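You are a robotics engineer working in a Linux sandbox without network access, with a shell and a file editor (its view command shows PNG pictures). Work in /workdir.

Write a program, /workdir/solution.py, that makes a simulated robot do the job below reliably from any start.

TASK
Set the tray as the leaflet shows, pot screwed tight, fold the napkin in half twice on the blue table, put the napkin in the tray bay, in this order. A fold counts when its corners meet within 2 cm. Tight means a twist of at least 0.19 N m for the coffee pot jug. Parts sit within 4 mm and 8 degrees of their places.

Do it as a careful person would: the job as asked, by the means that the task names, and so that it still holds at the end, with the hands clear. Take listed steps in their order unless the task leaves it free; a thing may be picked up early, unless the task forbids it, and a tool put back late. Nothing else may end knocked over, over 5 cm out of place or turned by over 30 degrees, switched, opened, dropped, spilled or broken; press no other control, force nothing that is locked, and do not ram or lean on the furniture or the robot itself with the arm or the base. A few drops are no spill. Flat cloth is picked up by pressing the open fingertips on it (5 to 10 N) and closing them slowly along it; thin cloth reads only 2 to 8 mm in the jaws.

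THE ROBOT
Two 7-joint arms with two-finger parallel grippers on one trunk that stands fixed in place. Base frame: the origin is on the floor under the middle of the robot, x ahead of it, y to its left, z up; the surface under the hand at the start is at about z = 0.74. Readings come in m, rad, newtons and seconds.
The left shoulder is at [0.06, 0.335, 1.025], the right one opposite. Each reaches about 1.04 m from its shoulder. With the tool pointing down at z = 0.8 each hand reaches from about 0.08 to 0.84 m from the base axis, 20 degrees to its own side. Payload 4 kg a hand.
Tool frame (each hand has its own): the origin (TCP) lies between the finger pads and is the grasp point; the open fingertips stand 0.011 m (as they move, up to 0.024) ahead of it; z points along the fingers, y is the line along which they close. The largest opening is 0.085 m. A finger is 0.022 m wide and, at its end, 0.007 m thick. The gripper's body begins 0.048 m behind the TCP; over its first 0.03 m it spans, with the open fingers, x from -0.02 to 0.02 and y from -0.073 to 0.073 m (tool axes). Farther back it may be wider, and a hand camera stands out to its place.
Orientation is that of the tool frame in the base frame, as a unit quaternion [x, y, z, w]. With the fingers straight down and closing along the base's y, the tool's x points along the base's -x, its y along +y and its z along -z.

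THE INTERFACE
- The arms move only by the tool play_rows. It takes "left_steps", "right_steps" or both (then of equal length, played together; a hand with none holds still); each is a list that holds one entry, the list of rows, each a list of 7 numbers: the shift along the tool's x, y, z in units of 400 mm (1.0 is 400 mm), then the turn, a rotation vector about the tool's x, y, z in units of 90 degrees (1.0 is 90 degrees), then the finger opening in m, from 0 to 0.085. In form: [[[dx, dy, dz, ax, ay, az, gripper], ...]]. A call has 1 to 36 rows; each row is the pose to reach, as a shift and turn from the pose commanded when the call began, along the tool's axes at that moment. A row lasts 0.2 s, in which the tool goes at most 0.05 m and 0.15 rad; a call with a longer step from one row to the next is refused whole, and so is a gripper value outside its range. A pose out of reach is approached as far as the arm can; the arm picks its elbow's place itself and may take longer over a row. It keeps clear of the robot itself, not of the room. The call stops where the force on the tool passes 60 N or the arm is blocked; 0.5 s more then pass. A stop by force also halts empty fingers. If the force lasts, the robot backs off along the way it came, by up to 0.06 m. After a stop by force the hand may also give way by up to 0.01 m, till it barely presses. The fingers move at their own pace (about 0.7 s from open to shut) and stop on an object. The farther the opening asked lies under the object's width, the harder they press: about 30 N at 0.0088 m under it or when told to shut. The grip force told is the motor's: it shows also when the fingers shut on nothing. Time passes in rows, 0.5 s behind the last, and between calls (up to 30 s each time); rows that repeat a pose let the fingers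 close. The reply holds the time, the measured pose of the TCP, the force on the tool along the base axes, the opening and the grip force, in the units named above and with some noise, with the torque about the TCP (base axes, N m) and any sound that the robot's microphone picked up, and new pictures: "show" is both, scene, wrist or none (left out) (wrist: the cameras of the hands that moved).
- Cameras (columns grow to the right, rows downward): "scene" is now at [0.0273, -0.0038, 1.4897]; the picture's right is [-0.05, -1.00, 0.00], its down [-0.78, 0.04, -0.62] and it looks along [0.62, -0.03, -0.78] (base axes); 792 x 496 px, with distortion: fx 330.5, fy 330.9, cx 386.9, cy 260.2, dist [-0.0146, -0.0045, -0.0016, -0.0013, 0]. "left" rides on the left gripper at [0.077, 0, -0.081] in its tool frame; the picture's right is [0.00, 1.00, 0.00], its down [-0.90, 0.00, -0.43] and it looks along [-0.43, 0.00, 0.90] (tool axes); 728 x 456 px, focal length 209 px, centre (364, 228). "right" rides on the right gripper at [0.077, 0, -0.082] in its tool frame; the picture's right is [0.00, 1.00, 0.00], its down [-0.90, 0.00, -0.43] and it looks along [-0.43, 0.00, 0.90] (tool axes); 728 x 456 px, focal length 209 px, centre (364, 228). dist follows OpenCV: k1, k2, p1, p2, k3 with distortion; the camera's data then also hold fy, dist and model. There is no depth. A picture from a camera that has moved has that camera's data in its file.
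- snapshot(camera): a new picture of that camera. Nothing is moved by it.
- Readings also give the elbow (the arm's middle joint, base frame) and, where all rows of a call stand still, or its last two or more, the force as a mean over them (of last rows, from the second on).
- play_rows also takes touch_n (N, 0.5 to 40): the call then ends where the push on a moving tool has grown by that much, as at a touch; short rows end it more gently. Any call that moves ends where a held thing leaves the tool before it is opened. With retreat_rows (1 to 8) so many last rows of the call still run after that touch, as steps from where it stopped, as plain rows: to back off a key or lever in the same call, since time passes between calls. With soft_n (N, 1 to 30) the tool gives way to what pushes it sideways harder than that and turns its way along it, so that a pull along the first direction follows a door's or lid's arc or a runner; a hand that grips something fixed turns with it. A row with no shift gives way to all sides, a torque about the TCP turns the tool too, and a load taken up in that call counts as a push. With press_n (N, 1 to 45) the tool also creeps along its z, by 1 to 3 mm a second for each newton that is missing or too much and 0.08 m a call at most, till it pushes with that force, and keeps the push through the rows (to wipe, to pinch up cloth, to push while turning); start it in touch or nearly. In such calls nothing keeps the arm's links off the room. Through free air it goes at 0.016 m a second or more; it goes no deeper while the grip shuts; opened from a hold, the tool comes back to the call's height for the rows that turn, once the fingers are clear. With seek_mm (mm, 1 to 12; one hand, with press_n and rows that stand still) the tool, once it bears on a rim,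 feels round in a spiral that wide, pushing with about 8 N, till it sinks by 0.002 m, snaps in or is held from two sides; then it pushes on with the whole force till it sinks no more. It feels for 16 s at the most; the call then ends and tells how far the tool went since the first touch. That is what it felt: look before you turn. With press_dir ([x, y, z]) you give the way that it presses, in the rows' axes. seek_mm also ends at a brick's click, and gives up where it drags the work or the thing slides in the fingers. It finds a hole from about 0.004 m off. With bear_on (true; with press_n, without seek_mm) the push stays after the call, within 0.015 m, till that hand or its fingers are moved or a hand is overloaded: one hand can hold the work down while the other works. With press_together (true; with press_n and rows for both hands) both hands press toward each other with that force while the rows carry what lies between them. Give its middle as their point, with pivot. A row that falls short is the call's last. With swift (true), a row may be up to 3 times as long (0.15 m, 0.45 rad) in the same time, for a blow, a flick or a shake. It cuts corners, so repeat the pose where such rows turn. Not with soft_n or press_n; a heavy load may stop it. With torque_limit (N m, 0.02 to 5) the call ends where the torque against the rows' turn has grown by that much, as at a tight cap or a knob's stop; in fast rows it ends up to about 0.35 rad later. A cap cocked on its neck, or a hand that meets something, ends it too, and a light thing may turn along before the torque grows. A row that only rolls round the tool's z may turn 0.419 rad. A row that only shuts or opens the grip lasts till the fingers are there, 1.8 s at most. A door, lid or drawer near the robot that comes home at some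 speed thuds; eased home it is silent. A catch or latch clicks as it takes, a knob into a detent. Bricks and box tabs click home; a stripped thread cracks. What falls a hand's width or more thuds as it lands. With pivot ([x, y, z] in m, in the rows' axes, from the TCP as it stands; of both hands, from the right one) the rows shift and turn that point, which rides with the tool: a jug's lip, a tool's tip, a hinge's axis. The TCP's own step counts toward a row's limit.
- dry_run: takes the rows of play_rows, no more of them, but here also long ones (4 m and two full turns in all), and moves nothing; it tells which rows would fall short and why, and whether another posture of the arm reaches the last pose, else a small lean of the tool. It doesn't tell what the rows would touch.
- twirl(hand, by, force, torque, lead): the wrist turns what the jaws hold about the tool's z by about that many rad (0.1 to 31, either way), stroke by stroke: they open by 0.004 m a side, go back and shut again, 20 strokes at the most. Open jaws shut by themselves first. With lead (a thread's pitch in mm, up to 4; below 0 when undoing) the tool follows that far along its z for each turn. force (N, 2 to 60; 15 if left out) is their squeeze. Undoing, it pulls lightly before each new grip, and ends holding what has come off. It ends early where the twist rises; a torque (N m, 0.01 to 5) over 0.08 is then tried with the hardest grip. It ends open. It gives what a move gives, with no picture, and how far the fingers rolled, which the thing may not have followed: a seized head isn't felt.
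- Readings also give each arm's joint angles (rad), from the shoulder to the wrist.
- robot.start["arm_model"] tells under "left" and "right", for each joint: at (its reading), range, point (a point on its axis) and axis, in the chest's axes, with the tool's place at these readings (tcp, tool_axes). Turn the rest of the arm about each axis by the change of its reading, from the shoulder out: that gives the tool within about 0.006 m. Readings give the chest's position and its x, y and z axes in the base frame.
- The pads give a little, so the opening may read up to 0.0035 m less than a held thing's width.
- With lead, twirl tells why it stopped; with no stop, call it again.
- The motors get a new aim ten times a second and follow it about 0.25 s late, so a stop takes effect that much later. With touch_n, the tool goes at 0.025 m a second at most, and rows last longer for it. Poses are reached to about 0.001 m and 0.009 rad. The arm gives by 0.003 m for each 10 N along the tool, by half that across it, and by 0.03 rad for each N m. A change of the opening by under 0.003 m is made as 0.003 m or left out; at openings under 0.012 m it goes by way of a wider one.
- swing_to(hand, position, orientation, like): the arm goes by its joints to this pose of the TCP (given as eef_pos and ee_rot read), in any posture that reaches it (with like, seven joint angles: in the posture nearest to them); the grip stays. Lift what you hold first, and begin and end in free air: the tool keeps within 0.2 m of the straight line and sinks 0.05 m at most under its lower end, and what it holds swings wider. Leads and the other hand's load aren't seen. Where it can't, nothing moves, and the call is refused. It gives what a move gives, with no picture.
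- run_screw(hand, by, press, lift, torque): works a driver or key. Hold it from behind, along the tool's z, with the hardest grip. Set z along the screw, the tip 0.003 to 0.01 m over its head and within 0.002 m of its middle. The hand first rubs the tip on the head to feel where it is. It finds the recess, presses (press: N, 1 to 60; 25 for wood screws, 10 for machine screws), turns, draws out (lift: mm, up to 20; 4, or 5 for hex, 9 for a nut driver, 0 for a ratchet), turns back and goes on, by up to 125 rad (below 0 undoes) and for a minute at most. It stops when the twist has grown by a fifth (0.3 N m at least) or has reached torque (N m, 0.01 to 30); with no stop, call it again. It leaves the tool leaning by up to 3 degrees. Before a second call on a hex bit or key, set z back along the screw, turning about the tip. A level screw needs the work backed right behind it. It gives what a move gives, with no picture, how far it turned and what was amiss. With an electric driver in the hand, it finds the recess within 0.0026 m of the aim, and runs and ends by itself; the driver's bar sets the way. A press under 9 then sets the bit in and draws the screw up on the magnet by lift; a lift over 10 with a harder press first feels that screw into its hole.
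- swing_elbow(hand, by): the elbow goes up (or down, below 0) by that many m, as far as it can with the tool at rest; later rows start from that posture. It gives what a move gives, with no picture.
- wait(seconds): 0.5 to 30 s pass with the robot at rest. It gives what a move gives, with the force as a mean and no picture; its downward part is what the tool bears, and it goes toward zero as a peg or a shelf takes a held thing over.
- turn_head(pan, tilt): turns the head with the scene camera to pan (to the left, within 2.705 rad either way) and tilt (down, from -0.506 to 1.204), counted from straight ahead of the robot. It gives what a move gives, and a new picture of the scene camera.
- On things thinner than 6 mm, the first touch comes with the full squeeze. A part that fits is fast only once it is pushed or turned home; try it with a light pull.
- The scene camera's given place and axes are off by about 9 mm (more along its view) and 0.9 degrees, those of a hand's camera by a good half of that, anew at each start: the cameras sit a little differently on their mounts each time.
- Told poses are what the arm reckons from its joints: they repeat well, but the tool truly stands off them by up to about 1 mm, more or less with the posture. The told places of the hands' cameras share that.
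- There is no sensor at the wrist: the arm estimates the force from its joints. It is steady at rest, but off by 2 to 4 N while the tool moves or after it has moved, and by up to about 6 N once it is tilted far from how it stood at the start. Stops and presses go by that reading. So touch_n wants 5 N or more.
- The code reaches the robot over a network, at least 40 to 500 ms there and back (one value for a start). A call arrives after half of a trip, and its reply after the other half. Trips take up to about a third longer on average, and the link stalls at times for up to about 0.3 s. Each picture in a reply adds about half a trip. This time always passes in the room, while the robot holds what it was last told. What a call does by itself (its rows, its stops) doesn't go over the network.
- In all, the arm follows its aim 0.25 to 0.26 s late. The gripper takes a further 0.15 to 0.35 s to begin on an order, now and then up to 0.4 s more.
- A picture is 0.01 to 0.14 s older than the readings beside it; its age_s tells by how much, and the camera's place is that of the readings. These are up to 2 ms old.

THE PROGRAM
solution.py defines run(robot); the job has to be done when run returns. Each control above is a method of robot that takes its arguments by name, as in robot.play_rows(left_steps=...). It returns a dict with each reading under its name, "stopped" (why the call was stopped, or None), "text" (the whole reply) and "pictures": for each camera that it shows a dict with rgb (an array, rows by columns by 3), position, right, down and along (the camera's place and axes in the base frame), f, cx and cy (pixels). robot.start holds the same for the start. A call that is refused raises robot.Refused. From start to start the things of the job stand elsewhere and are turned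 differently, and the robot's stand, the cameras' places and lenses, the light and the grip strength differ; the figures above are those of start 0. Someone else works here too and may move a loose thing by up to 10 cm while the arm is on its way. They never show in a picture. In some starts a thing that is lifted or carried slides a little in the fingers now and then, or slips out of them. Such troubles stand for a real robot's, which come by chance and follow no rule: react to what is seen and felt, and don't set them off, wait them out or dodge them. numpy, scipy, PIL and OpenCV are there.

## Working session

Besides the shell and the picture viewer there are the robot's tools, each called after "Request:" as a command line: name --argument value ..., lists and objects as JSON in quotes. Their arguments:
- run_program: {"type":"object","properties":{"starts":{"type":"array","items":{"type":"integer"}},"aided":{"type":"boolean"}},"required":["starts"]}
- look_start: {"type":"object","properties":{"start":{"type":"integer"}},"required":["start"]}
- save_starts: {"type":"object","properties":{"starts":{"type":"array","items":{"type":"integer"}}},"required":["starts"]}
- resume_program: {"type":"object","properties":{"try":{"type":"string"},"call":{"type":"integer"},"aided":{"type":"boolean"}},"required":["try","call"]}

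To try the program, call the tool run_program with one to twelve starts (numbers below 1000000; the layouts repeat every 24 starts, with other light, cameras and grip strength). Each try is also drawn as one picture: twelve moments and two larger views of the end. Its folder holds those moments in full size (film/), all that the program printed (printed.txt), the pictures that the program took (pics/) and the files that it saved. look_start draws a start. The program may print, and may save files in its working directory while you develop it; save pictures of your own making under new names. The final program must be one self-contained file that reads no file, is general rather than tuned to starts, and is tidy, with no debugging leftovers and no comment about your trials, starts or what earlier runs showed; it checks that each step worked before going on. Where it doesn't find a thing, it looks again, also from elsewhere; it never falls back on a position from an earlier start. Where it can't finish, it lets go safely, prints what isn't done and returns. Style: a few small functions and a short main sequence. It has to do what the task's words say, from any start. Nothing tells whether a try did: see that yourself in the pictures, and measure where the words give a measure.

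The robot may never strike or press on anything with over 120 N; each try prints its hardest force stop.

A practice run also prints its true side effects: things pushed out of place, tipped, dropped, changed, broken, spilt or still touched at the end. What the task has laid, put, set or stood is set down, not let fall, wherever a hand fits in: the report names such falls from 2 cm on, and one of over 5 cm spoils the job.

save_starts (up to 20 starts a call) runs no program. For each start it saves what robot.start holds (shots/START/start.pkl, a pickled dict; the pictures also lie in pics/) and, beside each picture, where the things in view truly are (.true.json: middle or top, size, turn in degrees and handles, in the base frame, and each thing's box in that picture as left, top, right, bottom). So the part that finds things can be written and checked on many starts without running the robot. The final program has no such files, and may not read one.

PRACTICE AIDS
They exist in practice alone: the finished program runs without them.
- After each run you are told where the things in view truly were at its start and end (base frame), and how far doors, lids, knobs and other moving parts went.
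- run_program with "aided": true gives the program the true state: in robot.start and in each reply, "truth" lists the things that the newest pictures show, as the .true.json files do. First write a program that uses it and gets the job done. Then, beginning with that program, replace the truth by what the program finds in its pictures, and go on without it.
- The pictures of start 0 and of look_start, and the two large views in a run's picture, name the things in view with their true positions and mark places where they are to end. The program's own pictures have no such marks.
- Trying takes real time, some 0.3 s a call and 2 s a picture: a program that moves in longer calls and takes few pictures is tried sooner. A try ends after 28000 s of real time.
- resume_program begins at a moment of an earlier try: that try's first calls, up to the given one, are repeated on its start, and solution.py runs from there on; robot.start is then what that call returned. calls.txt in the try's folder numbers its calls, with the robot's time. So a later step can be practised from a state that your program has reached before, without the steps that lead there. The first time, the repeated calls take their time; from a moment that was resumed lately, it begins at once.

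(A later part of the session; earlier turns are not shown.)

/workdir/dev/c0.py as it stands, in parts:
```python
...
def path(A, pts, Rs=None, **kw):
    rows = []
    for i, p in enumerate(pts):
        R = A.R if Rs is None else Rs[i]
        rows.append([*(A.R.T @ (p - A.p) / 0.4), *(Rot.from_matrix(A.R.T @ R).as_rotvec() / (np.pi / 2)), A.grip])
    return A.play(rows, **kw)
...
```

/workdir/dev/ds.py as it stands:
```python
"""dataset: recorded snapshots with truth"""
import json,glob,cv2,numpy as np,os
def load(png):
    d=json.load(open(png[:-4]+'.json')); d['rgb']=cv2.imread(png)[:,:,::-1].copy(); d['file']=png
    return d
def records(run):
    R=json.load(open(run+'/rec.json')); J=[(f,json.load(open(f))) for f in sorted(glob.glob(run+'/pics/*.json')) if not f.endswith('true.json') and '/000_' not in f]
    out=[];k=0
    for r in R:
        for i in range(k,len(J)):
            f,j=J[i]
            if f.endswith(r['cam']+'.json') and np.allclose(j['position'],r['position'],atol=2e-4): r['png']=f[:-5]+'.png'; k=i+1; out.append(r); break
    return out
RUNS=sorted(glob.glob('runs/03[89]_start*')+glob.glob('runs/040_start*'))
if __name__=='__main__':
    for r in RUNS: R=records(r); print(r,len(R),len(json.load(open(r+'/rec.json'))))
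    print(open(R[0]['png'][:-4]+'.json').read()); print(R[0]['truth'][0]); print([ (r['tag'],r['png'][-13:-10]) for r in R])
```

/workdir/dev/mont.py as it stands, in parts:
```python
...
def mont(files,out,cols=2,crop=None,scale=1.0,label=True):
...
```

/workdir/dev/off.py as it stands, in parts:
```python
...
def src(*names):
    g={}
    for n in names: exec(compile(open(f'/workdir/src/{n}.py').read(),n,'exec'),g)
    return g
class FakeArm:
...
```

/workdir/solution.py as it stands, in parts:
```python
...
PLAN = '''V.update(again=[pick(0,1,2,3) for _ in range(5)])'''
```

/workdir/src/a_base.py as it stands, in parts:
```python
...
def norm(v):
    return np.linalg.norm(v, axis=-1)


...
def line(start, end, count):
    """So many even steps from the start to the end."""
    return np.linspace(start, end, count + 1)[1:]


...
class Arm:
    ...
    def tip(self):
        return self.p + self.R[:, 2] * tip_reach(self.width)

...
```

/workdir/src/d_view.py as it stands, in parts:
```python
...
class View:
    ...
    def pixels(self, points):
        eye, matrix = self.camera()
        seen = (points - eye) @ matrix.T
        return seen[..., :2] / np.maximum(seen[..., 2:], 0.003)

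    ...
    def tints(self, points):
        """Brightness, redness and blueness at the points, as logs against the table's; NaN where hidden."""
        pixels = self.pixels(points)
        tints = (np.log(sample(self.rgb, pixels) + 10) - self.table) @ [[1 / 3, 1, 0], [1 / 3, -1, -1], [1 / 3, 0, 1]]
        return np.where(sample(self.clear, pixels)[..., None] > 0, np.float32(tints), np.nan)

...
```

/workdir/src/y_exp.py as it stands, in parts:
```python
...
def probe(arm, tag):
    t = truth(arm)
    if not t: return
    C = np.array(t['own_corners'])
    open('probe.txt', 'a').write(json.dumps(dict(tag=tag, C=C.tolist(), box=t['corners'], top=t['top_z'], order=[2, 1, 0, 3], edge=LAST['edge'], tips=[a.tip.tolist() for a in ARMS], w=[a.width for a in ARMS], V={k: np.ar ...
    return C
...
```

```bash
cd /workdir && cat > dev/t12.py <<'E'
import sys, json, glob, numpy as np
def load(runs):
  X=[];Y=[];T=[];N=[]
  for r in runs:
    for d in sorted(glob.glob(f'runs/{r}_*')):
      try: P=[json.loads(l) for l in open(d+'/probe.txt')]
      except Exception: continue
      F=[p for p in P if p['tag'] in ('flip','look')]; s=[p for p in P if p['tag']=='scoop']; q=[p for p in P if p['tag']=='pat']
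      if not F or not q: continue
      if np.ptp(q[-1]['C'],axis=0).max()>0.1: continue
      p=F[-1]; C=np.array(p['C'])*1000; m=C[1:3].mean(0); b=np.array(s[0]['C'])[1:3].mean(0)*1000
      cr=np.array(p['box'])[:,1].max()*1000; tip=np.array(p['tips'][1])*1000; t0=np.array(s[0]['tips'][1])*1000
      held=(C[0]+C[3])/2-m
      X.append([t0[1]-b[1]-(cr-m[1])-(cr-tip[1]),held[0],held[1],m[0]-p['edge']*1000]); T.append(np.array(q[0]['C'])*1000); Y.append(np.array(q[-1]['C'])*1000); N.append(d[5:8]+' '+d[-4:])
  return map(np.array,(X,T,Y,N))
if __name__=='__main__':
  X,T,Y,N=load(sys.argv[1:]); print(len(X),X.mean(0).round(1),X.std(0).round(1)); print(np.corrcoef(X.T).round(2))
  A=np.c_[np.ones(len(X)),X[:,:3]-X[:,:3].mean(0)]
  for n,Z in (('table',T),):
    for c in (0,3):
      for ax in (0,1):
        y=Z[:,c,ax]-Z[:,1:3,ax].mean(1); k=np.linalg.lstsq(A,y,rcond=None)[0]
        print(n,'c%d'%c,'xy'[ax],'sd %.1f res %.1f'%(y.std(),(y-A@k).std()),'const slack heldx heldy',k.round(2), 'sd low/high slack %.1f %.1f'%((y-A@k)[X[:,0]<31].std(),(y-A@k)[X[:,0]>=31].std()))
E
python dev/t12.py 059 064 069 065; python dev/t12.py 072 073 074
```

```text
32 [ 27.9  14.5  12.1 -22.3] [7.8 3.5 4.7 2.4]
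[[ 1.    0.37 -0.15 -0.09]
 [ 0.37  1.   -0.57 -0.71]
 [-0.15 -0.57  1.    0.43]
 [-0.09 -0.71  0.43  1.  ]]
table c0 x sd 4.8 res 4.4 const slack heldx heldy [-2.03 -0.04  0.42 -0.13] sd low/high slack 3.9 5.2
table c0 y sd 9.5 res 8.3 const slack heldx heldy [-0.81 -0.36 -0.74  0.08] sd low/high slack 6.7 10.1
table c3 x sd 5.3 res 4.3 const slack heldx heldy [ 5.94 -0.19  0.48 -0.41] sd low/high slack 3.8 4.7
table c3 y sd 6.7 res 4.1 const slack heldx heldy [-2.34 -0.48 -0.23  0.58] sd low/high slack 2.9 5.4
35 [ 26.8  12.1  14.7 -21.5] [7.  5.1 5.3 2.5]
[[ 1.    0.37 -0.35  0.03]
 [ 0.37  1.   -0.29 -0.46]
 [-0.35 -0.29  1.    0.42]
 [ 0.03 -0.46  0.42  1.  ]]
table c0 x sd 5.7 res 4.9 const slack heldx heldy [ 5.47 -0.01  0.38 -0.3 ] sd low/high slack 4.9 5.1
table c0 y sd 9.0 res 8.8 const slack heldx heldy [-3.43 -0.09  0.36  0.02] sd low/high slack 6.8 12.2
table c3 x sd 5.9 res 3.5 const slack heldx heldy [ 9.96  0.09  0.71 -0.31] sd low/high slack 3.3 3.9
table c3 y sd 5.9 res 4.2 const slack heldx heldy [-2.6  -0.47 -0.15  0.18] sd low/high slack 4.0 4.8
```

```bash
cd /workdir && cat > dev/t13.py <<'E'
import sys; sys.path.insert(0,'dev')
from t12 import *
def S(C): return np.linalg.norm(C[...,:,None,:]-C[...,None,:,:],axis=-1).max((-1,-2))
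X,T,Y,N=load(sys.argv[1:])
for i in np.argsort(X[:,0]):
    m=Y[i,1:3].mean(0); print(N[i],'slack %2.0f held %3.0f %3.0f  table %2.0f bay %2.0f'%(*X[i,:3],S(T[i]),S(Y[i])),(Y[i,0]-m).round()[:2],(Y[i,3]-m).round()[:2])
E
python dev/t13.py 059 064 069 065; python dev/t13.py 073
```

```text
065 1205 slack 10 held  11  14  table 17 bay 17 [-2. -0.] [4. 8.]
059 1171 slack 12 held  11  14  table 14 bay 18 [ -6. -10.] [-1.  8.]
069 1205 slack 17 held   3  21  table 24 bay 20 [-11.  15.] [0. 7.]
059 2021 slack 18 held  11  16  table 14 bay 10 [-8. -2.] [-3.  2.]
069 1253 slack 20 held  15   9  table 18 bay 18 [  2. -10.] [10.  4.]
069 1219 slack 21 held  14  16  table 16 bay 14 [-6.  4.] [-1.  1.]
069 1258 slack 22 held  12  10  table 14 bay 12 [-4.  2.] [ 6. -4.]
069 1210 slack 22 held  13  16  table 13 bay 17 [ -4. -12.] [-0.  1.]
065 1234 slack 22 held  15   8  table 16 bay 16 [-0.  6.] [12. -1.]
069 1275 slack 22 held  18  11  table 19 bay 13 [-6.  2.] [4. 2.]
069 1251 slack 22 held  18  11  table 13 bay 10 [-6. -2.] [ 4. -1.]
064 1210 slack 25 held  12  18  table 12 bay 17 [-1. -9.] [1. 7.]
064 1229 slack 26 held  18   8  table 17 bay 18 [-0. -3.] [ 10. -11.]
059 2019 slack 26 held  14   8  table 14 bay 12 [-7. -4.] [ 2. -2.]
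069 1234 slack 28 held  15  14  table 16 bay 13 [-6. -0.] [ 6. -4.]
059 1162 slack 28 held  16  18  table 15 bay 12 [-9.  5.] [-2.  2.]
069 1203 slack 29 held  17  11  table 14 bay 13 [-8.  0.] [ 3. -2.]
059 2034 slack 29 held  14   4  table 18 bay 14 [-11.  -0.] [-2. -4.]
059 2035 slack 30 held  15  10  table 18 bay 16 [-1.  1.] [10. -4.]
064 1234 slack 31 held  18   9  table 19 bay 13 [3. 2.] [ 8. -4.]
064 1227 slack 32 held  20   7  table 24 bay 21 [  0. -20.] [-6. -0.]
065 1227 slack 33 held  21   9  table 22 bay 22 [-4. -6.] [10. -8.]
064 1219 slack 34 held  18   8  table 17 bay 11 [-6. -1.] [ 4. -3.]
064 1205 slack 34 held  11  16  table 15 bay 16 [-12.   2.] [-6. -3.]
059 2050 slack 34 held  10  22  table 16 bay 19 [-14.   8.] [-13.  10.]
069 1229 slack 35 held  16  10  table 21 bay 23 [ 6. -3.] [ 12. -18.]
064 1203 slack 35 held  14   0  table 16 bay 14 [-6. -3.] [  6. -12.]
069 1227 slack 37 held  16  13  table 23 bay 28 [ -7. -24.] [ -2. -14.]
065 1219 slack 39 held  14  14  table 20 bay 20 [  3. -17.] [ 4. -6.]
069 1243 slack 39 held  14  14  table 31 bay 30 [ -6. -28.] [-6. -6.]
064 1218 slack 39 held  14  17  table 15 bay 18 [-14.   4.] [-7. -1.]
059 2026 slack 40 held  16  12  table 22 bay 26 [ 16. -10.] [-6. -0.]
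073 1219 slack 10 held   4  28  table 13 bay 17 [-8. -4.] [-7. 12.]
073 1205 slack 13 held  -1  12  table 27 bay 26 [  8. -20.] [2. 5.]
073 1253 slack 15 held  12  28  table 15 bay 14 [-6. -3.] [4. 5.]
073 1251 slack 19 held  12  13  table 17 bay 12 [ 0. -2.] [6. 2.]
073 1229 slack 20 held   6  17  table 14 bay 17 [  3. -16.] [3. 1.]
073 1203 slack 20 held   8  14  table 13 bay 12 [-9.  6.] [-4.  2.]
073 1210 slack 23 held   6  20  table 19 bay 22 [  1. -16.] [-4.  5.]
073 1234 slack 23 held   3  12  table 18 bay 11 [-2. -1.] [ 2. -2.]
073 1243 slack 30 held   0  24  table 15 bay 20 [ -8. -13.] [-6.  4.]
073 1227 slack 32 held  10  12  table 20 bay 23 [  8. -18.] [-3.  2.]
073 1258 slack 35 held   8  12  table 12 bay 10 [ 2. -2.] [ 4. -6.]
073 1218 slack 39 held  12  13  table 27 bay 27 [  2. -25.] [  8. -17.]
```

```bash
cd /workdir
cat > dev/u0.py <<'E'
import sys, json, glob, numpy as np, os
def samples(runs):
  out=[]
  for r in runs:
    for d in sorted(glob.glob(f'runs/{r}_*')):
      try: P=[json.loads(l) for l in open(d+'/probe.txt')]
      except Exception: continue
      s=[p for p in P if p['tag']=='scoop']
      if not s: continue
      b=np.array(s[0]['C'])[1:3].mean(0)*1000; t0=np.array(s[0]['tips'][1])*1000
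      pics=[(f,json.load(open(f))) for f in sorted(glob.glob(d+'/pics/*_right.json'))]
      k=[i for i,p in enumerate(P) if p['tag'] in('flip','look')]
      if not k: continue
      if any(P[i]['tag']=='look' for i in k): k=[i for i in k if P[i]['tag']=='look' ]
      used=set()
      for i in k:
        p=P[i]; tip=np.array(p['tips'][1]); C=np.array(p['C'])*1000; m=C[1:3].mean(0); cr=np.array(p['box'])[:,1].max()*1000
        near=[(f,j) for f,j in pics if abs(np.linalg.norm(np.array(j['position'])-tip)-0.13)<0.012 and j['position'][1]-tip[1]>0.06 and j['position'][2]<0.87 and f not in used]
        if not near: continue
        f,j=near[0]; used.add(f)
        if p['tag']=='look' and i==k[0] and len(near)>1 and P[i-1]['tag']=='flip': f,j=near[1]; used.add(f)
        out.append(dict(f=f[:-5]+'.png',cam=j,p=p,slack=t0[1]-b[1]-(cr-m[1])-(cr-tip[1]*1000),have=t0[1]-b[1],cr=cr,m=m,tip=tip*1000,held=(C[0]+C[3])/2-m,b=b))
  return out
if __name__=='__main__':
  S=samples(sys.argv[1:]); print(len(S)); print(S[0]['cam'])
  import cv2; sys.path.insert(0,'dev'); from mont import mont
  S=sorted(S,key=lambda s:s['slack']); ims=[]
  for s in [S[int(i)] for i in np.linspace(0,len(S)-1,16)]:
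    im=cv2.imread(s['f'])[:330,200:560].copy(); cv2.putText(im,'%s %.0f'%(s['f'][5:18],s['slack']),(3,320),0,0.6,(0,255,255),2); ims.append(im)
  mont(ims,'v/m.png',4)
E
rm -f v/m.png; python dev/u0.py 059 064 069 065
```

```text
32
{'position': [0.3681, 0.1115, 0.8412], 'right': [0.8107, -0.1454, 0.5672], 'down': [-0.3995, -0.8455, 0.3543], 'along': [0.428, -0.5138, -0.7435], 'f': 208.6, 'cx': 364.0, 'cy': 228.0, 'age_s': 0.047}
```

View /workdir/v/m.png

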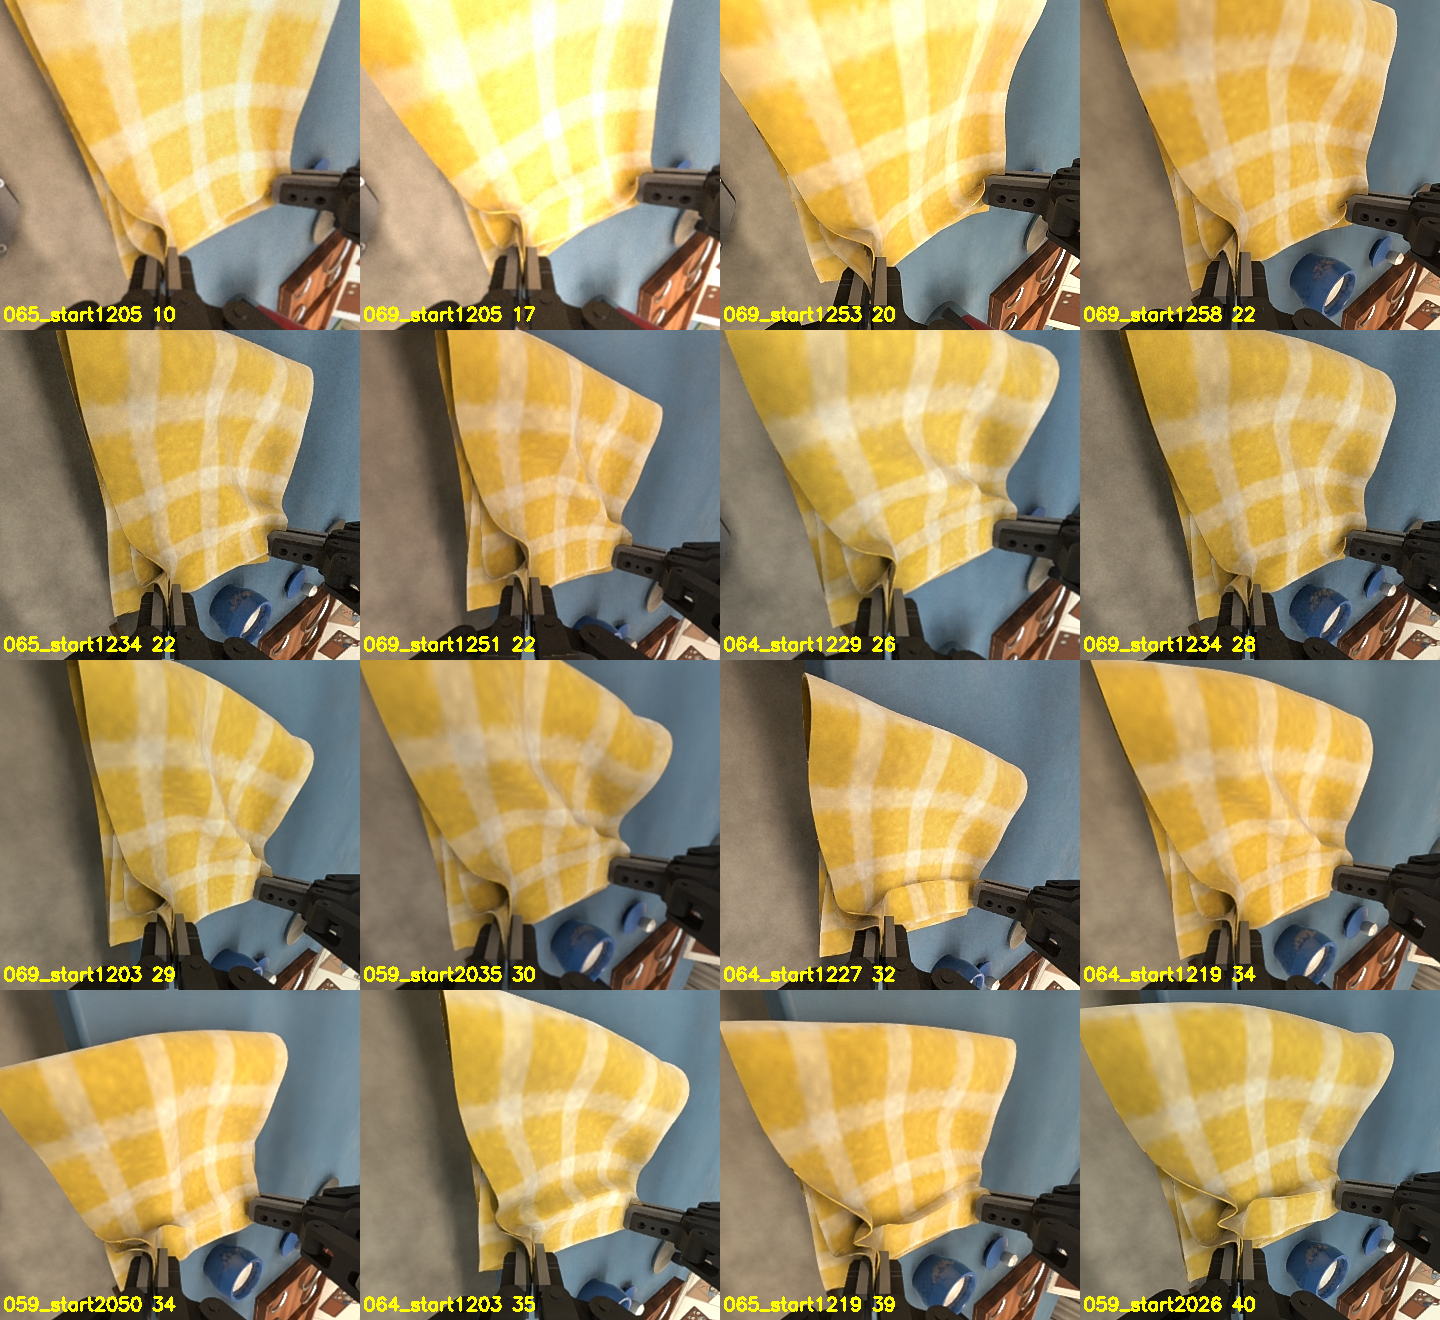

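```bash
cd /workdir && cat src/d_view.py | sed -n 1,150p; cat dev/off.py | head -50; cat build.sh
```

```text
# ---------------------------------------------------------------- pictures

def lattice(middle, reach, step):
    """Evenly spaced points that lie within `reach` of the middle along each axis."""
    counts = np.floor(np.divide(reach, step) + 1e-6)
    axes = np.meshgrid(*(np.arange(-count, count + 1) for count in counts), indexing="ij")
    return middle + np.stack(axes, -1) * step


def sample(image, pixels):
    """The image's values at pixels of any layout."""
    flat = np.float32(pixels).reshape(-1, 2)
    rows = np.resize(flat, (len(flat) // 1024 + 1, 1024, 2))
    values = cv2.remap(image, rows, None, cv2.INTER_LINEAR).reshape(-1, *image.shape[2:])
    return np.float32(values[:len(flat)].reshape(*pixels.shape[:-1], *image.shape[2:]))


def edges_of(rgb, grey):
    """Edges as complex numbers with twice their direction and a size near 1 along their crests."""
    logs = cv2.GaussianBlur(np.log(rgb + np.float32(25)), (0, 0), 0.9)
    shade, edges, strength = (1 - grey) * logs.mean(2), 0, 0
    for layer in cv2.split(logs):
        slope = cv2.Sobel(layer - shade, -1, 1, 0, scale=0.125) + 1j * cv2.Sobel(layer - shade, -1, 0, 1, scale=0.125)
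        edges, strength = edges + slope ** 2, strength + abs(slope) ** 2
    return edges / (cv2.dilate(strength, np.ones((5, 5))) + (0.006 * (1 + grey)) ** 2)


class View:
    """A picture from a hand's camera, doubled in size."""

    def __init__(self, arm):
        picture = arm.robot.snapshot(camera=arm.name)["pictures"][arm.name]
        self.arm, self.p, self.R, self.width = arm, arm.p, arm.R, arm.width
        self.lens = np.array([[picture["f"], 0, picture["cx"] - 0.5],
                              [0, picture["f"], picture["cy"] - 0.5], [0, 0, 0.5]]) + np.outer([0.25, 0.25, 0], UP)
        self.told_eye = np.array(picture["position"])
        self.told_axes = Rotation.from_matrix(np.column_stack([picture[k] for k in ("right", "down", "along")]))
        self.rgb = cv2.resize(picture["rgb"], None, fx=2, fy=2, interpolation=cv2.INTER_CUBIC)[:760]
        logs = np.log(self.rgb[:520:4, ::4].reshape(-1, 3) + 10.0)
        blueness = np.where(logs[:, 2] > 4.2, logs[:, 2] - logs[:, 0], -1)
        self.table, self.known_edges = np.median(logs[blueness >= np.quantile(blueness, 0.8)], 0), {}
        self.mask_fingers()

    def mask_fingers(self):
        """Marks the pixels that the hand's own fingers do not hide."""
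        self.clear = np.ones(self.rgb.shape[:2], np.uint8)
        for box in hand_boxes(self.width)[:4]:
            for half in (1, -1):
                corners = np.reshape(np.meshgrid(*box), (3, -1)).T * [1, half, 1]
                cv2.fillConvexPoly(self.clear, cv2.convexHull(np.int32(self.pixels(self.p + corners @ self.R.T))), 0)
        self.clear = cv2.erode(self.clear, np.ones((9, 9)), borderValue=0)

    def camera(self):
        """The camera's place and its matrix from directions to pixels, set right by what is known of its mount."""
        twist = turn(self.R @ self.arm.twist)
        eye = self.p + twist @ (self.told_eye - self.p + self.R @ self.arm.shift)
        return eye, self.lens @ (twist @ self.told_axes.as_matrix()).T

    def pixels(self, points):
        eye, matrix = self.camera()
        seen = (points - eye) @ matrix.T
        return seen[..., :2] / np.maximum(seen[..., 2:], 0.003)

    def edges(self, grey):
        """The picture's edges, packed into two layers of bytes."""
        if grey not in self.known_edges:
            self.known_edges[grey] = np.uint8(128.5 + 127 * edges_of(self.rgb, grey)[..., None].view(np.float32))
        return self.known_edges[grey]

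    def tints(self, points):
        """Brightness, redness and blueness at the points, as logs against the table's; NaN where hidden."""
        pixels = self.pixels(points)
        tints = (np.log(sample(self.rgb, pixels) + 10) - self.table) @ [[1 / 3, 1, 0], [1 / 3, -1, -1], [1 / 3, 0, 1]]
        return np.where(sample(self.clear, pixels)[..., None] > 0, np.float32(tints), np.nan)

    def rays(self, pixels):
        return unit(np.c_[pixels, np.ones(len(pixels))] @ np.linalg.inv(self.camera()[1]).T)


def rate(views, strokes, grey=1.0):
    """How well sets of short strokes (set, stroke, end, xyz) lie on edges in the views, from 0 to 1."""
    total, seen = 0.0, 0.15 * strokes.shape[1]
    for view in views:
        pixels = view.pixels(strokes)
        way, clear = (pixels[:, :, 1] - pixels[:, :, 0]) @ [1, -1j], sample(view.clear, pixels[:, :, 0])
        edges = (sample(view.edges(grey), pixels[:, :, 0]) - 128) @ [1, 1j] / 127
        total -= (clear * (edges * way ** 2).real / (abs(way) ** 2 + 1e-12)).sum(1)
        seen += clear.sum(1)
    return total / seen


def climb(merit, guesses, spread):
    """The best-rated point near the best of the guesses, and its rating."""
    dice = np.random.default_rng(0)
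    marks = np.concatenate([merit(guesses[first:first + 200]) for first in range(0, len(guesses), 200)])
    for scale in 0.72 ** np.arange(7):
        best = np.argsort(-marks)[:10]
        tries = guesses[best].repeat(15, 0) + dice.normal(size=(15 * len(best), len(spread))) * spread * scale
        guesses, marks = np.r_[guesses[best], tries], np.r_[marks[best], merit(tries)]
    return guesses[marks.argmax()], marks.max()


def strokes_along(corners, count):
    """Short strokes along the lines from corner to corner."""
    starts, ends = np.array(corners[:-1])[:, None, None], np.array(corners[1:])[:, None, None]
    shares = (np.arange(count)[:, None, None] + [[0.5], [0.52]]) / count
    return np.concatenate(starts + shares * (ends - starts))


def fit_pads(views, reach):
    """Shifts the camera on its mount till the finger pads lie where the pictures show them."""
    view = copy.copy(views[0])
    view.clear = np.ones_like(view.clear)
    view.known_edges = {1: sum(np.float32(other.edges(1)) for other in views) / len(views)}
    pad = np.r_[strokes_along([(10.7, 44, -26), (10.7, 49.8, -26)], 8),
                strokes_along([(10.7, 49.8, -24), (10.7, 49.8, 8.3), (10.7, 43.1, 8.3), (-11.3, 43.1, 8.3),
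                               (-11.3, 43.1, -24)], 12)] / 1000
    pads = view.p + np.r_[pad, pad * [1, -1, 1]] @ view.R.T
    shift, _ = climb(lambda shifts: rate([view], pads - (shifts @ view.R.T)[:, None, None]),
                     lattice(0, [reach] * 3, [0.001, 0.001, 0.002]).reshape(-1, 3), [0.001] * 3)
    view.arm.shift = view.arm.shift + shift
    for view in views:
        view.mask_fingers()


def shared_spots(views):
    """For each pair of views, the pixels of spots on the table that both show."""
    sift, spots, pairs = cv2.SIFT_create(2000, contrastThreshold=0.008), [], []
    cells = lattice(level(np.mean([view.p for view in views], 0), TABLE) + 0.12 * X, (0.39, 0.45, 0), 0.0015)[:, :, 0]
    for view in views:
        pixels = view.pixels(cells)
        clear = cv2.erode(np.uint8(sample(view.clear, pixels)), np.ones((9, 9)))
        keys, looks = sift.detectAndCompute(np.uint8(sample(view.rgb, pixels).mean(2)), clear)
        places = cv2.KeyPoint_convert(keys) - 0.25
        found = view.pixels(cells[0, 0] + 0.0015 * places @ [Y, X])
        for other, other_places, other_found, other_looks in spots:
            near = np.uint8(distance.cdist(places, other_places) < 24)
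            alike = [two[0] for two in cv2.BFMatcher().knnMatch(looks, other_looks, k=2, mask=near)
                     if len(two) == 2 and two[0].distance < 0.7 * two[1].distance]
            pairs.append((view, found[[m.queryIdx for m in alike]], other, other_found[[m.trainIdx for m in alike]]))
        spots.append((view, places, found, looks))
    return pairs


def calibrate(views):
    """Finds how the camera sits on its mount: the pads tell its shift, rays that must cross tell its twist."""
    def misses(twist):
        arm.twist, errors = twist, []
        for view, pixels, other, other_pixels in pairs:
            base, ray = unit(other.camera()[0] - view.camera()[0]), other.rays(other_pixels)
"""offline harness: runs src code on recorded pictures"""
import sys,pickle; sys.path.insert(0,'/workdir/dev')
from ds import *; from mont import mont
def src(*names):
    g={}
    for n in names: exec(compile(open(f'/workdir/src/{n}.py').read(),n,'exec'),g)
    return g
class FakeArm:
    def __init__(s,name): s.name=name; s.shift,s.twist=np.zeros((2,3)); s.robot=s; s.side=1 if name=='left' else -1
    def snapshot(s,camera): return {'pictures':{camera:s.pic}}
    def at(s,r): s.pic=load(r['png']); s.p=np.array(r['p']); s.R=np.array(r['R']); s.width=r['w']; return s
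NAMES={'coffee pot boiler':'boiler','coffee funnel':'funnel','filter gasket':'gasket','coffee pot jug':'jug','coffee pot lid':'pot lid','blue sugar bowl':'sugar bowl','sugar bowl lid':'bowl lid','demitasse':'cup'}
def tfoot(t):
    p=np.array(t['centre'])-[0,0,t['size'][2]/2]; a=np.radians(t['yaw'])
    return p-0.010*np.array([np.cos(a),np.sin(a),0]) if 'jug' in t['name'] else p
def tparts(r): return [(NAMES[t['name']],tfoot(t),t) for t in r['truth'] if t['name'] in NAMES]
def arms(run):
    A={n:FakeArm(n) for n in('left','right')}
    f=run+'/cal.pkl'
    if os.path.exists(f):
        for n,m in pickle.load(open(f,'rb')).items(): A[n].shift,A[n].twist=m
    return A
def mm(x,d=0): return '['+' '.join(f'{v*1e3:.{d}f}' for v in np.ravel(x))+']'
#!/bin/bash
cd /workdir; cat src/{a_base,b_kinds,c_plan,d_view,e_table,f_tray,g_napkin,h_main,x_log,$1}.py > solution.py; python -c "import solution"
```

```bash
cd /workdir && cat > dev/u1.py <<'E'
import sys,pickle; sys.path.insert(0,'dev')
from off import *; from u0 import samples
g=src('a_base','b_kinds','c_plan','d_view'); R0=np.diag([-1.,1,-1]); M=np.array([0.077,0,-0.0815])
def axes(j): return np.column_stack([j[k] for k in('right','down','along')])
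def pic(f): j=json.load(open(f[:-4]+'.json')); j['rgb']=cv2.imread(f)[:,:,::-1].copy(); return j
out=[]; cal={}
for s in samples(sys.argv[1:]):
    d=s['f'].split('/pics')[0]; a=FakeArm('right'); j0=pic(d+'/pics/000_right.png'); mount=R0.T@axes(j0)
    if d not in cal:
        a.pic=j0; a.R=R0; a.p=np.array(j0['position'])-R0@M; a.width=0.085; v=g['View'](a); g['fit_pads']([v],0.008); cal[d]=a.shift
    s['shift']=cal[d]; u,_,vt=np.linalg.svd(axes(s['cam'])@mount.T); s['R']=u@vt; s['pos']=np.array(s['cam']['position'])-s['R']@M; out.append(s)
pickle.dump(out,open('/tmp/flip_%s.pkl'%'_'.join(sys.argv[1:]),'wb')); print(len(out),np.std(list(cal.values()),0),np.mean(list(cal.values()),0))
E
grep -n "fit_pads(" src/*.py; time python dev/u1.py 059 064 069 065 073 074 075
```

```text
src/d_view.py:110:def fit_pads(views, reach):
src/d_view.py:156:    fit_pads(views, 0.02)
src/d_view.py:160:        fit_pads(views, 0.004)
116 [0.00425585 0.003118   0.00454312] [ 0.00080202  0.00097738 -0.00010978]
real	0m10.433s
user	0m9.578s
sys	0m0.781s
```

```bash
cd /workdir && sed -i "s/g\['fit_pads'\](\[v\],0.008)/g['fit_pads']([v],0.02); g['fit_pads']([v],0.004)/" dev/u1.py && python dev/u1.py 059 064 069 065 073 074 075 && cat > dev/u2.py <<'E'
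import sys,pickle; sys.path.insert(0,'dev')
from off import *
from scipy import ndimage
g=src('a_base','b_kinds','c_plan','d_view'); S=pickle.load(open('/tmp/flip_059_064_069_065_073_074_075.pkl','rb'))
def pic(f): j=json.load(open(f[:-4]+'.json')); j['rgb']=cv2.imread(f)[:,:,::-1].copy(); return j
def view(s):
    a=FakeArm('right'); a.pic=pic(s['f']); a.R=s['R']; a.p=s['pos']; a.width=0.002; a.shift=s['shift']; return g['View'](a)
def bird(s,h,v=None):
    v=v or view(s); cells=g['lattice'](g['level'](s['tip']/1000+[0.045,0.05,0],0.74+h),(0.11,0.11,0),0.001)[:,:,0]
    t=v.tints(cells); yellow=(t@[0.3,-1,-1]>0.25)&(t[...,2]<-0.5)
    return cells,g['sample'](v.rgb,v.pixels(cells)),yellow,np.isnan(t[...,0])
if __name__=='__main__':
    L=sorted([s for s in S if s['f'][5:8] in('059','064','069','065')],key=lambda s:s['slack']); ims=[]
    for s in L:
        cells,im,y,hid=bird(s,0.010); im=np.ascontiguousarray(np.uint8(im)[::-1,::-1,::-1]); y=y[::-1,::-1]
        im[y^ndimage.binary_erosion(y)]=(0,0,255)
        px=lambda P:(int(round((cells[-1,-1,1]-P[1])*1000)),int(round((cells[-1,-1,0]-P[0])*1000)))
        cv2.circle(im,px(s['m']/1000),2,(255,0,0),-1); cv2.circle(im,px(s['tip']/1000),2,(0,255,0),-1); cv2.line(im,px([0,s['cr']/1000]),px([1,s['cr']/1000]),(255,255,255),1)
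        cv2.putText(im,'%s %.0f'%(s['f'][5:8]+s['f'][14:18],s['slack']),(40,15),0,0.5,(0,255,255),1); ims.append(im)
    mont(ims,'v/m.png',7)
E
rm -f v/m.png; python dev/u2.py
```

```text
116 [0.00424801 0.00311887 0.00460254] [ 0.00080783  0.00097371 -0.00013221]
```

View /workdir/v/m.png

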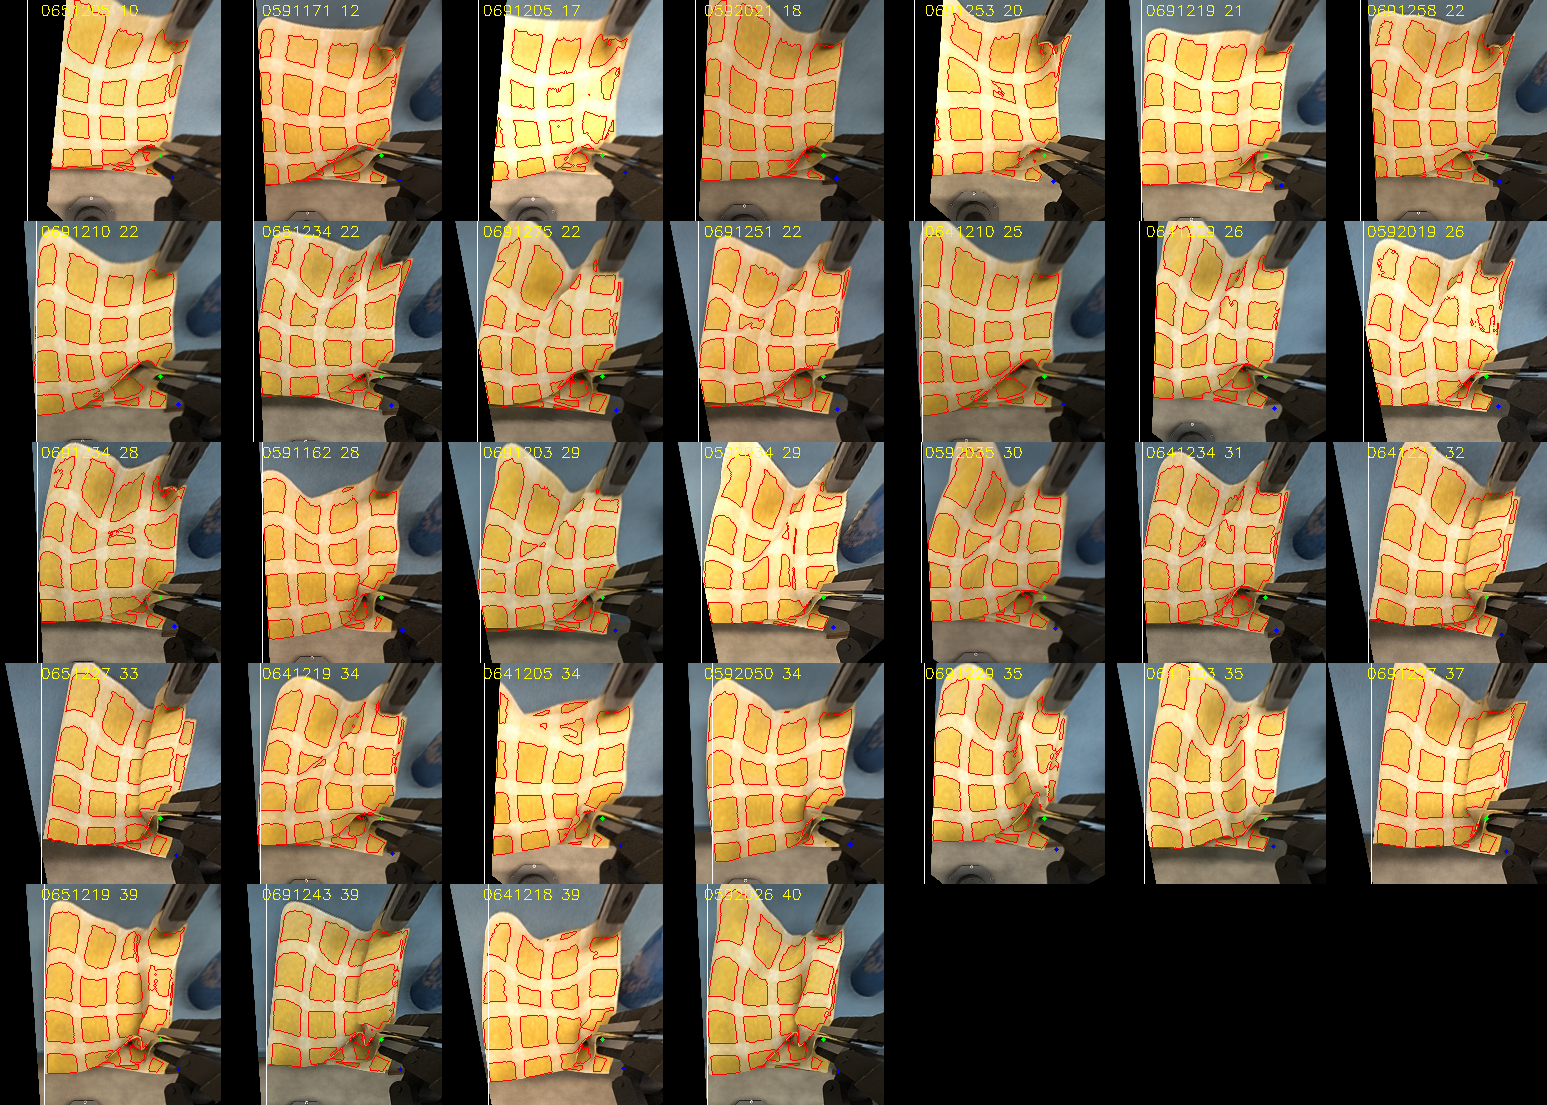

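```bash
cd /workdir && ls && cat dev/u0.py dev/u1.py dev/u2.py && wc -l src/*.py
```

```text
build.sh
dev
pics
release.sh
release_052.py
release_058.py
release_070.py
runs
shots
solution.py
src
src_old1
src_old2
src_old3
src_old4
start0
v
import sys, json, glob, numpy as np, os
def samples(runs):
  out=[]
  for r in runs:
    for d in sorted(glob.glob(f'runs/{r}_*')):
      try: P=[json.loads(l) for l in open(d+'/probe.txt')]
      except Exception: continue
      s=[p for p in P if p['tag']=='scoop']
      if not s: continue
      b=np.array(s[0]['C'])[1:3].mean(0)*1000; t0=np.array(s[0]['tips'][1])*1000
      pics=[(f,json.load(open(f))) for f in sorted(glob.glob(d+'/pics/*_right.json'))]
      k=[i for i,p in enumerate(P) if p['tag'] in('flip','look')]
      if not k: continue
      if any(P[i]['tag']=='look' for i in k): k=[i for i in k if P[i]['tag']=='look' ]
      used=set()
      for i in k:
        p=P[i]; tip=np.array(p['tips'][1]); C=np.array(p['C'])*1000; m=C[1:3].mean(0); cr=np.array(p['box'])[:,1].max()*1000
        near=[(f,j) for f,j in pics if abs(np.linalg.norm(np.array(j['position'])-tip)-0.13)<0.012 and j['position'][1]-tip[1]>0.06 and j['position'][2]<0.87 and f not in used]
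        if not near: continue
        f,j=near[0]; used.add(f)
        if p['tag']=='look' and i==k[0] and len(near)>1 and P[i-1]['tag']=='flip': f,j=near[1]; used.add(f)
        out.append(dict(f=f[:-5]+'.png',cam=j,p=p,slack=t0[1]-b[1]-(cr-m[1])-(cr-tip[1]*1000),have=t0[1]-b[1],cr=cr,m=m,tip=tip*1000,held=(C[0]+C[3])/2-m,b=b))
  return out
if __name__=='__main__':
  S=samples(sys.argv[1:]); print(len(S)); print(S[0]['cam'])
  import cv2; sys.path.insert(0,'dev'); from mont import mont
  S=sorted(S,key=lambda s:s['slack']); ims=[]
  for s in [S[int(i)] for i in np.linspace(0,len(S)-1,16)]:
    im=cv2.imread(s['f'])[:330,200:560].copy(); cv2.putText(im,'%s %.0f'%(s['f'][5:18],s['slack']),(3,320),0,0.6,(0,255,255),2); ims.append(im)
  mont(ims,'v/m.png',4)
import sys,pickle; sys.path.insert(0,'dev')
from off import *; from u0 import samples
g=src('a_base','b_kinds','c_plan','d_view'); R0=np.diag([-1.,1,-1]); M=np.array([0.077,0,-0.0815])
def axes(j): return np.column_stack([j[k] for k in('right','down','along')])
def pic(f): j=json.load(open(f[:-4]+'.json')); j['rgb']=cv2.imread(f)[:,:,::-1].copy(); return j
out=[]; cal={}
for s in samples(sys.argv[1:]):
    d=s['f'].split('/pics')[0]; a=FakeArm('right'); j0=pic(d+'/pics/000_right.png'); mount=R0.T@axes(j0)
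    if d not in cal:
        a.pic=j0; a.R=R0; a.p=np.array(j0['position'])-R0@M; a.width=0.085; v=g['View'](a); g['fit_pads']([v],0.02); g['fit_pads']([v],0.004); cal[d]=a.shift
    s['shift']=cal[d]; u,_,vt=np.linalg.svd(axes(s['cam'])@mount.T); s['R']=u@vt; s['pos']=np.array(s['cam']['position'])-s['R']@M; out.append(s)
pickle.dump(out,open('/tmp/flip_%s.pkl'%'_'.join(sys.argv[1:]),'wb')); print(len(out),np.std(list(cal.values()),0),np.mean(list(cal.values()),0))
import sys,pickle; sys.path.insert(0,'dev')
from off import *
from scipy import ndimage
g=src('a_base','b_kinds','c_plan','d_view'); S=pickle.load(open('/tmp/flip_059_064_069_065_073_074_075.pkl','rb'))
def pic(f): j=json.load(open(f[:-4]+'.json')); j['rgb']=cv2.imread(f)[:,:,::-1].copy(); return j
def view(s):
    a=FakeArm('right'); a.pic=pic(s['f']); a.R=s['R']; a.p=s['pos']; a.width=0.002; a.shift=s['shift']; return g['View'](a)
def bird(s,h,v=None):
    v=v or view(s); cells=g['lattice'](g['level'](s['tip']/1000+[0.045,0.05,0],0.74+h),(0.11,0.11,0),0.001)[:,:,0]
    t=v.tints(cells); yellow=(t@[0.3,-1,-1]>0.25)&(t[...,2]<-0.5)
    return cells,g['sample'](v.rgb,v.pixels(cells)),yellow,np.isnan(t[...,0])
if __name__=='__main__':
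    L=sorted([s for s in S if s['f'][5:8] in('059','064','069','065')],key=lambda s:s['slack']); ims=[]
    for s in L:
        cells,im,y,hid=bird(s,0.010); im=np.ascontiguousarray(np.uint8(im)[::-1,::-1,::-1]); y=y[::-1,::-1]
        im[y^ndimage.binary_erosion(y)]=(0,0,255)
        px=lambda P:(int(round((cells[-1,-1,1]-P[1])*1000)),int(round((cells[-1,-1,0]-P[0])*1000)))
        cv2.circle(im,px(s['m']/1000),2,(255,0,0),-1); cv2.circle(im,px(s['tip']/1000),2,(0,255,0),-1); cv2.line(im,px([0,s['cr']/1000]),px([1,s['cr']/1000]),(255,255,255),1)
        cv2.putText(im,'%s %.0f'%(s['f'][5:8]+s['f'][14:18],s['slack']),(40,15),0,0.5,(0,255,255),1); ims.append(im)
    mont(ims,'v/m.png',7)
  174 src/a_base.py
   65 src/b_kinds.py
   94 src/c_plan.py
  299 src/d_view.py
  197 src/e_table.py
  189 src/f_tray.py
  255 src/g_napkin.py
   24 src/h_main.py
   77 src/x_aided.py
   54 src/x_log.py
   10 src/y_cloth.py
   32 src/y_drop.py
  123 src/y_exp.py
    5 src/y_full.py
  113 src/y_mid.py
   26 src/y_quick.py
   37 src/y_slip.py
    5 src/y_tray.py
 1779 total
```

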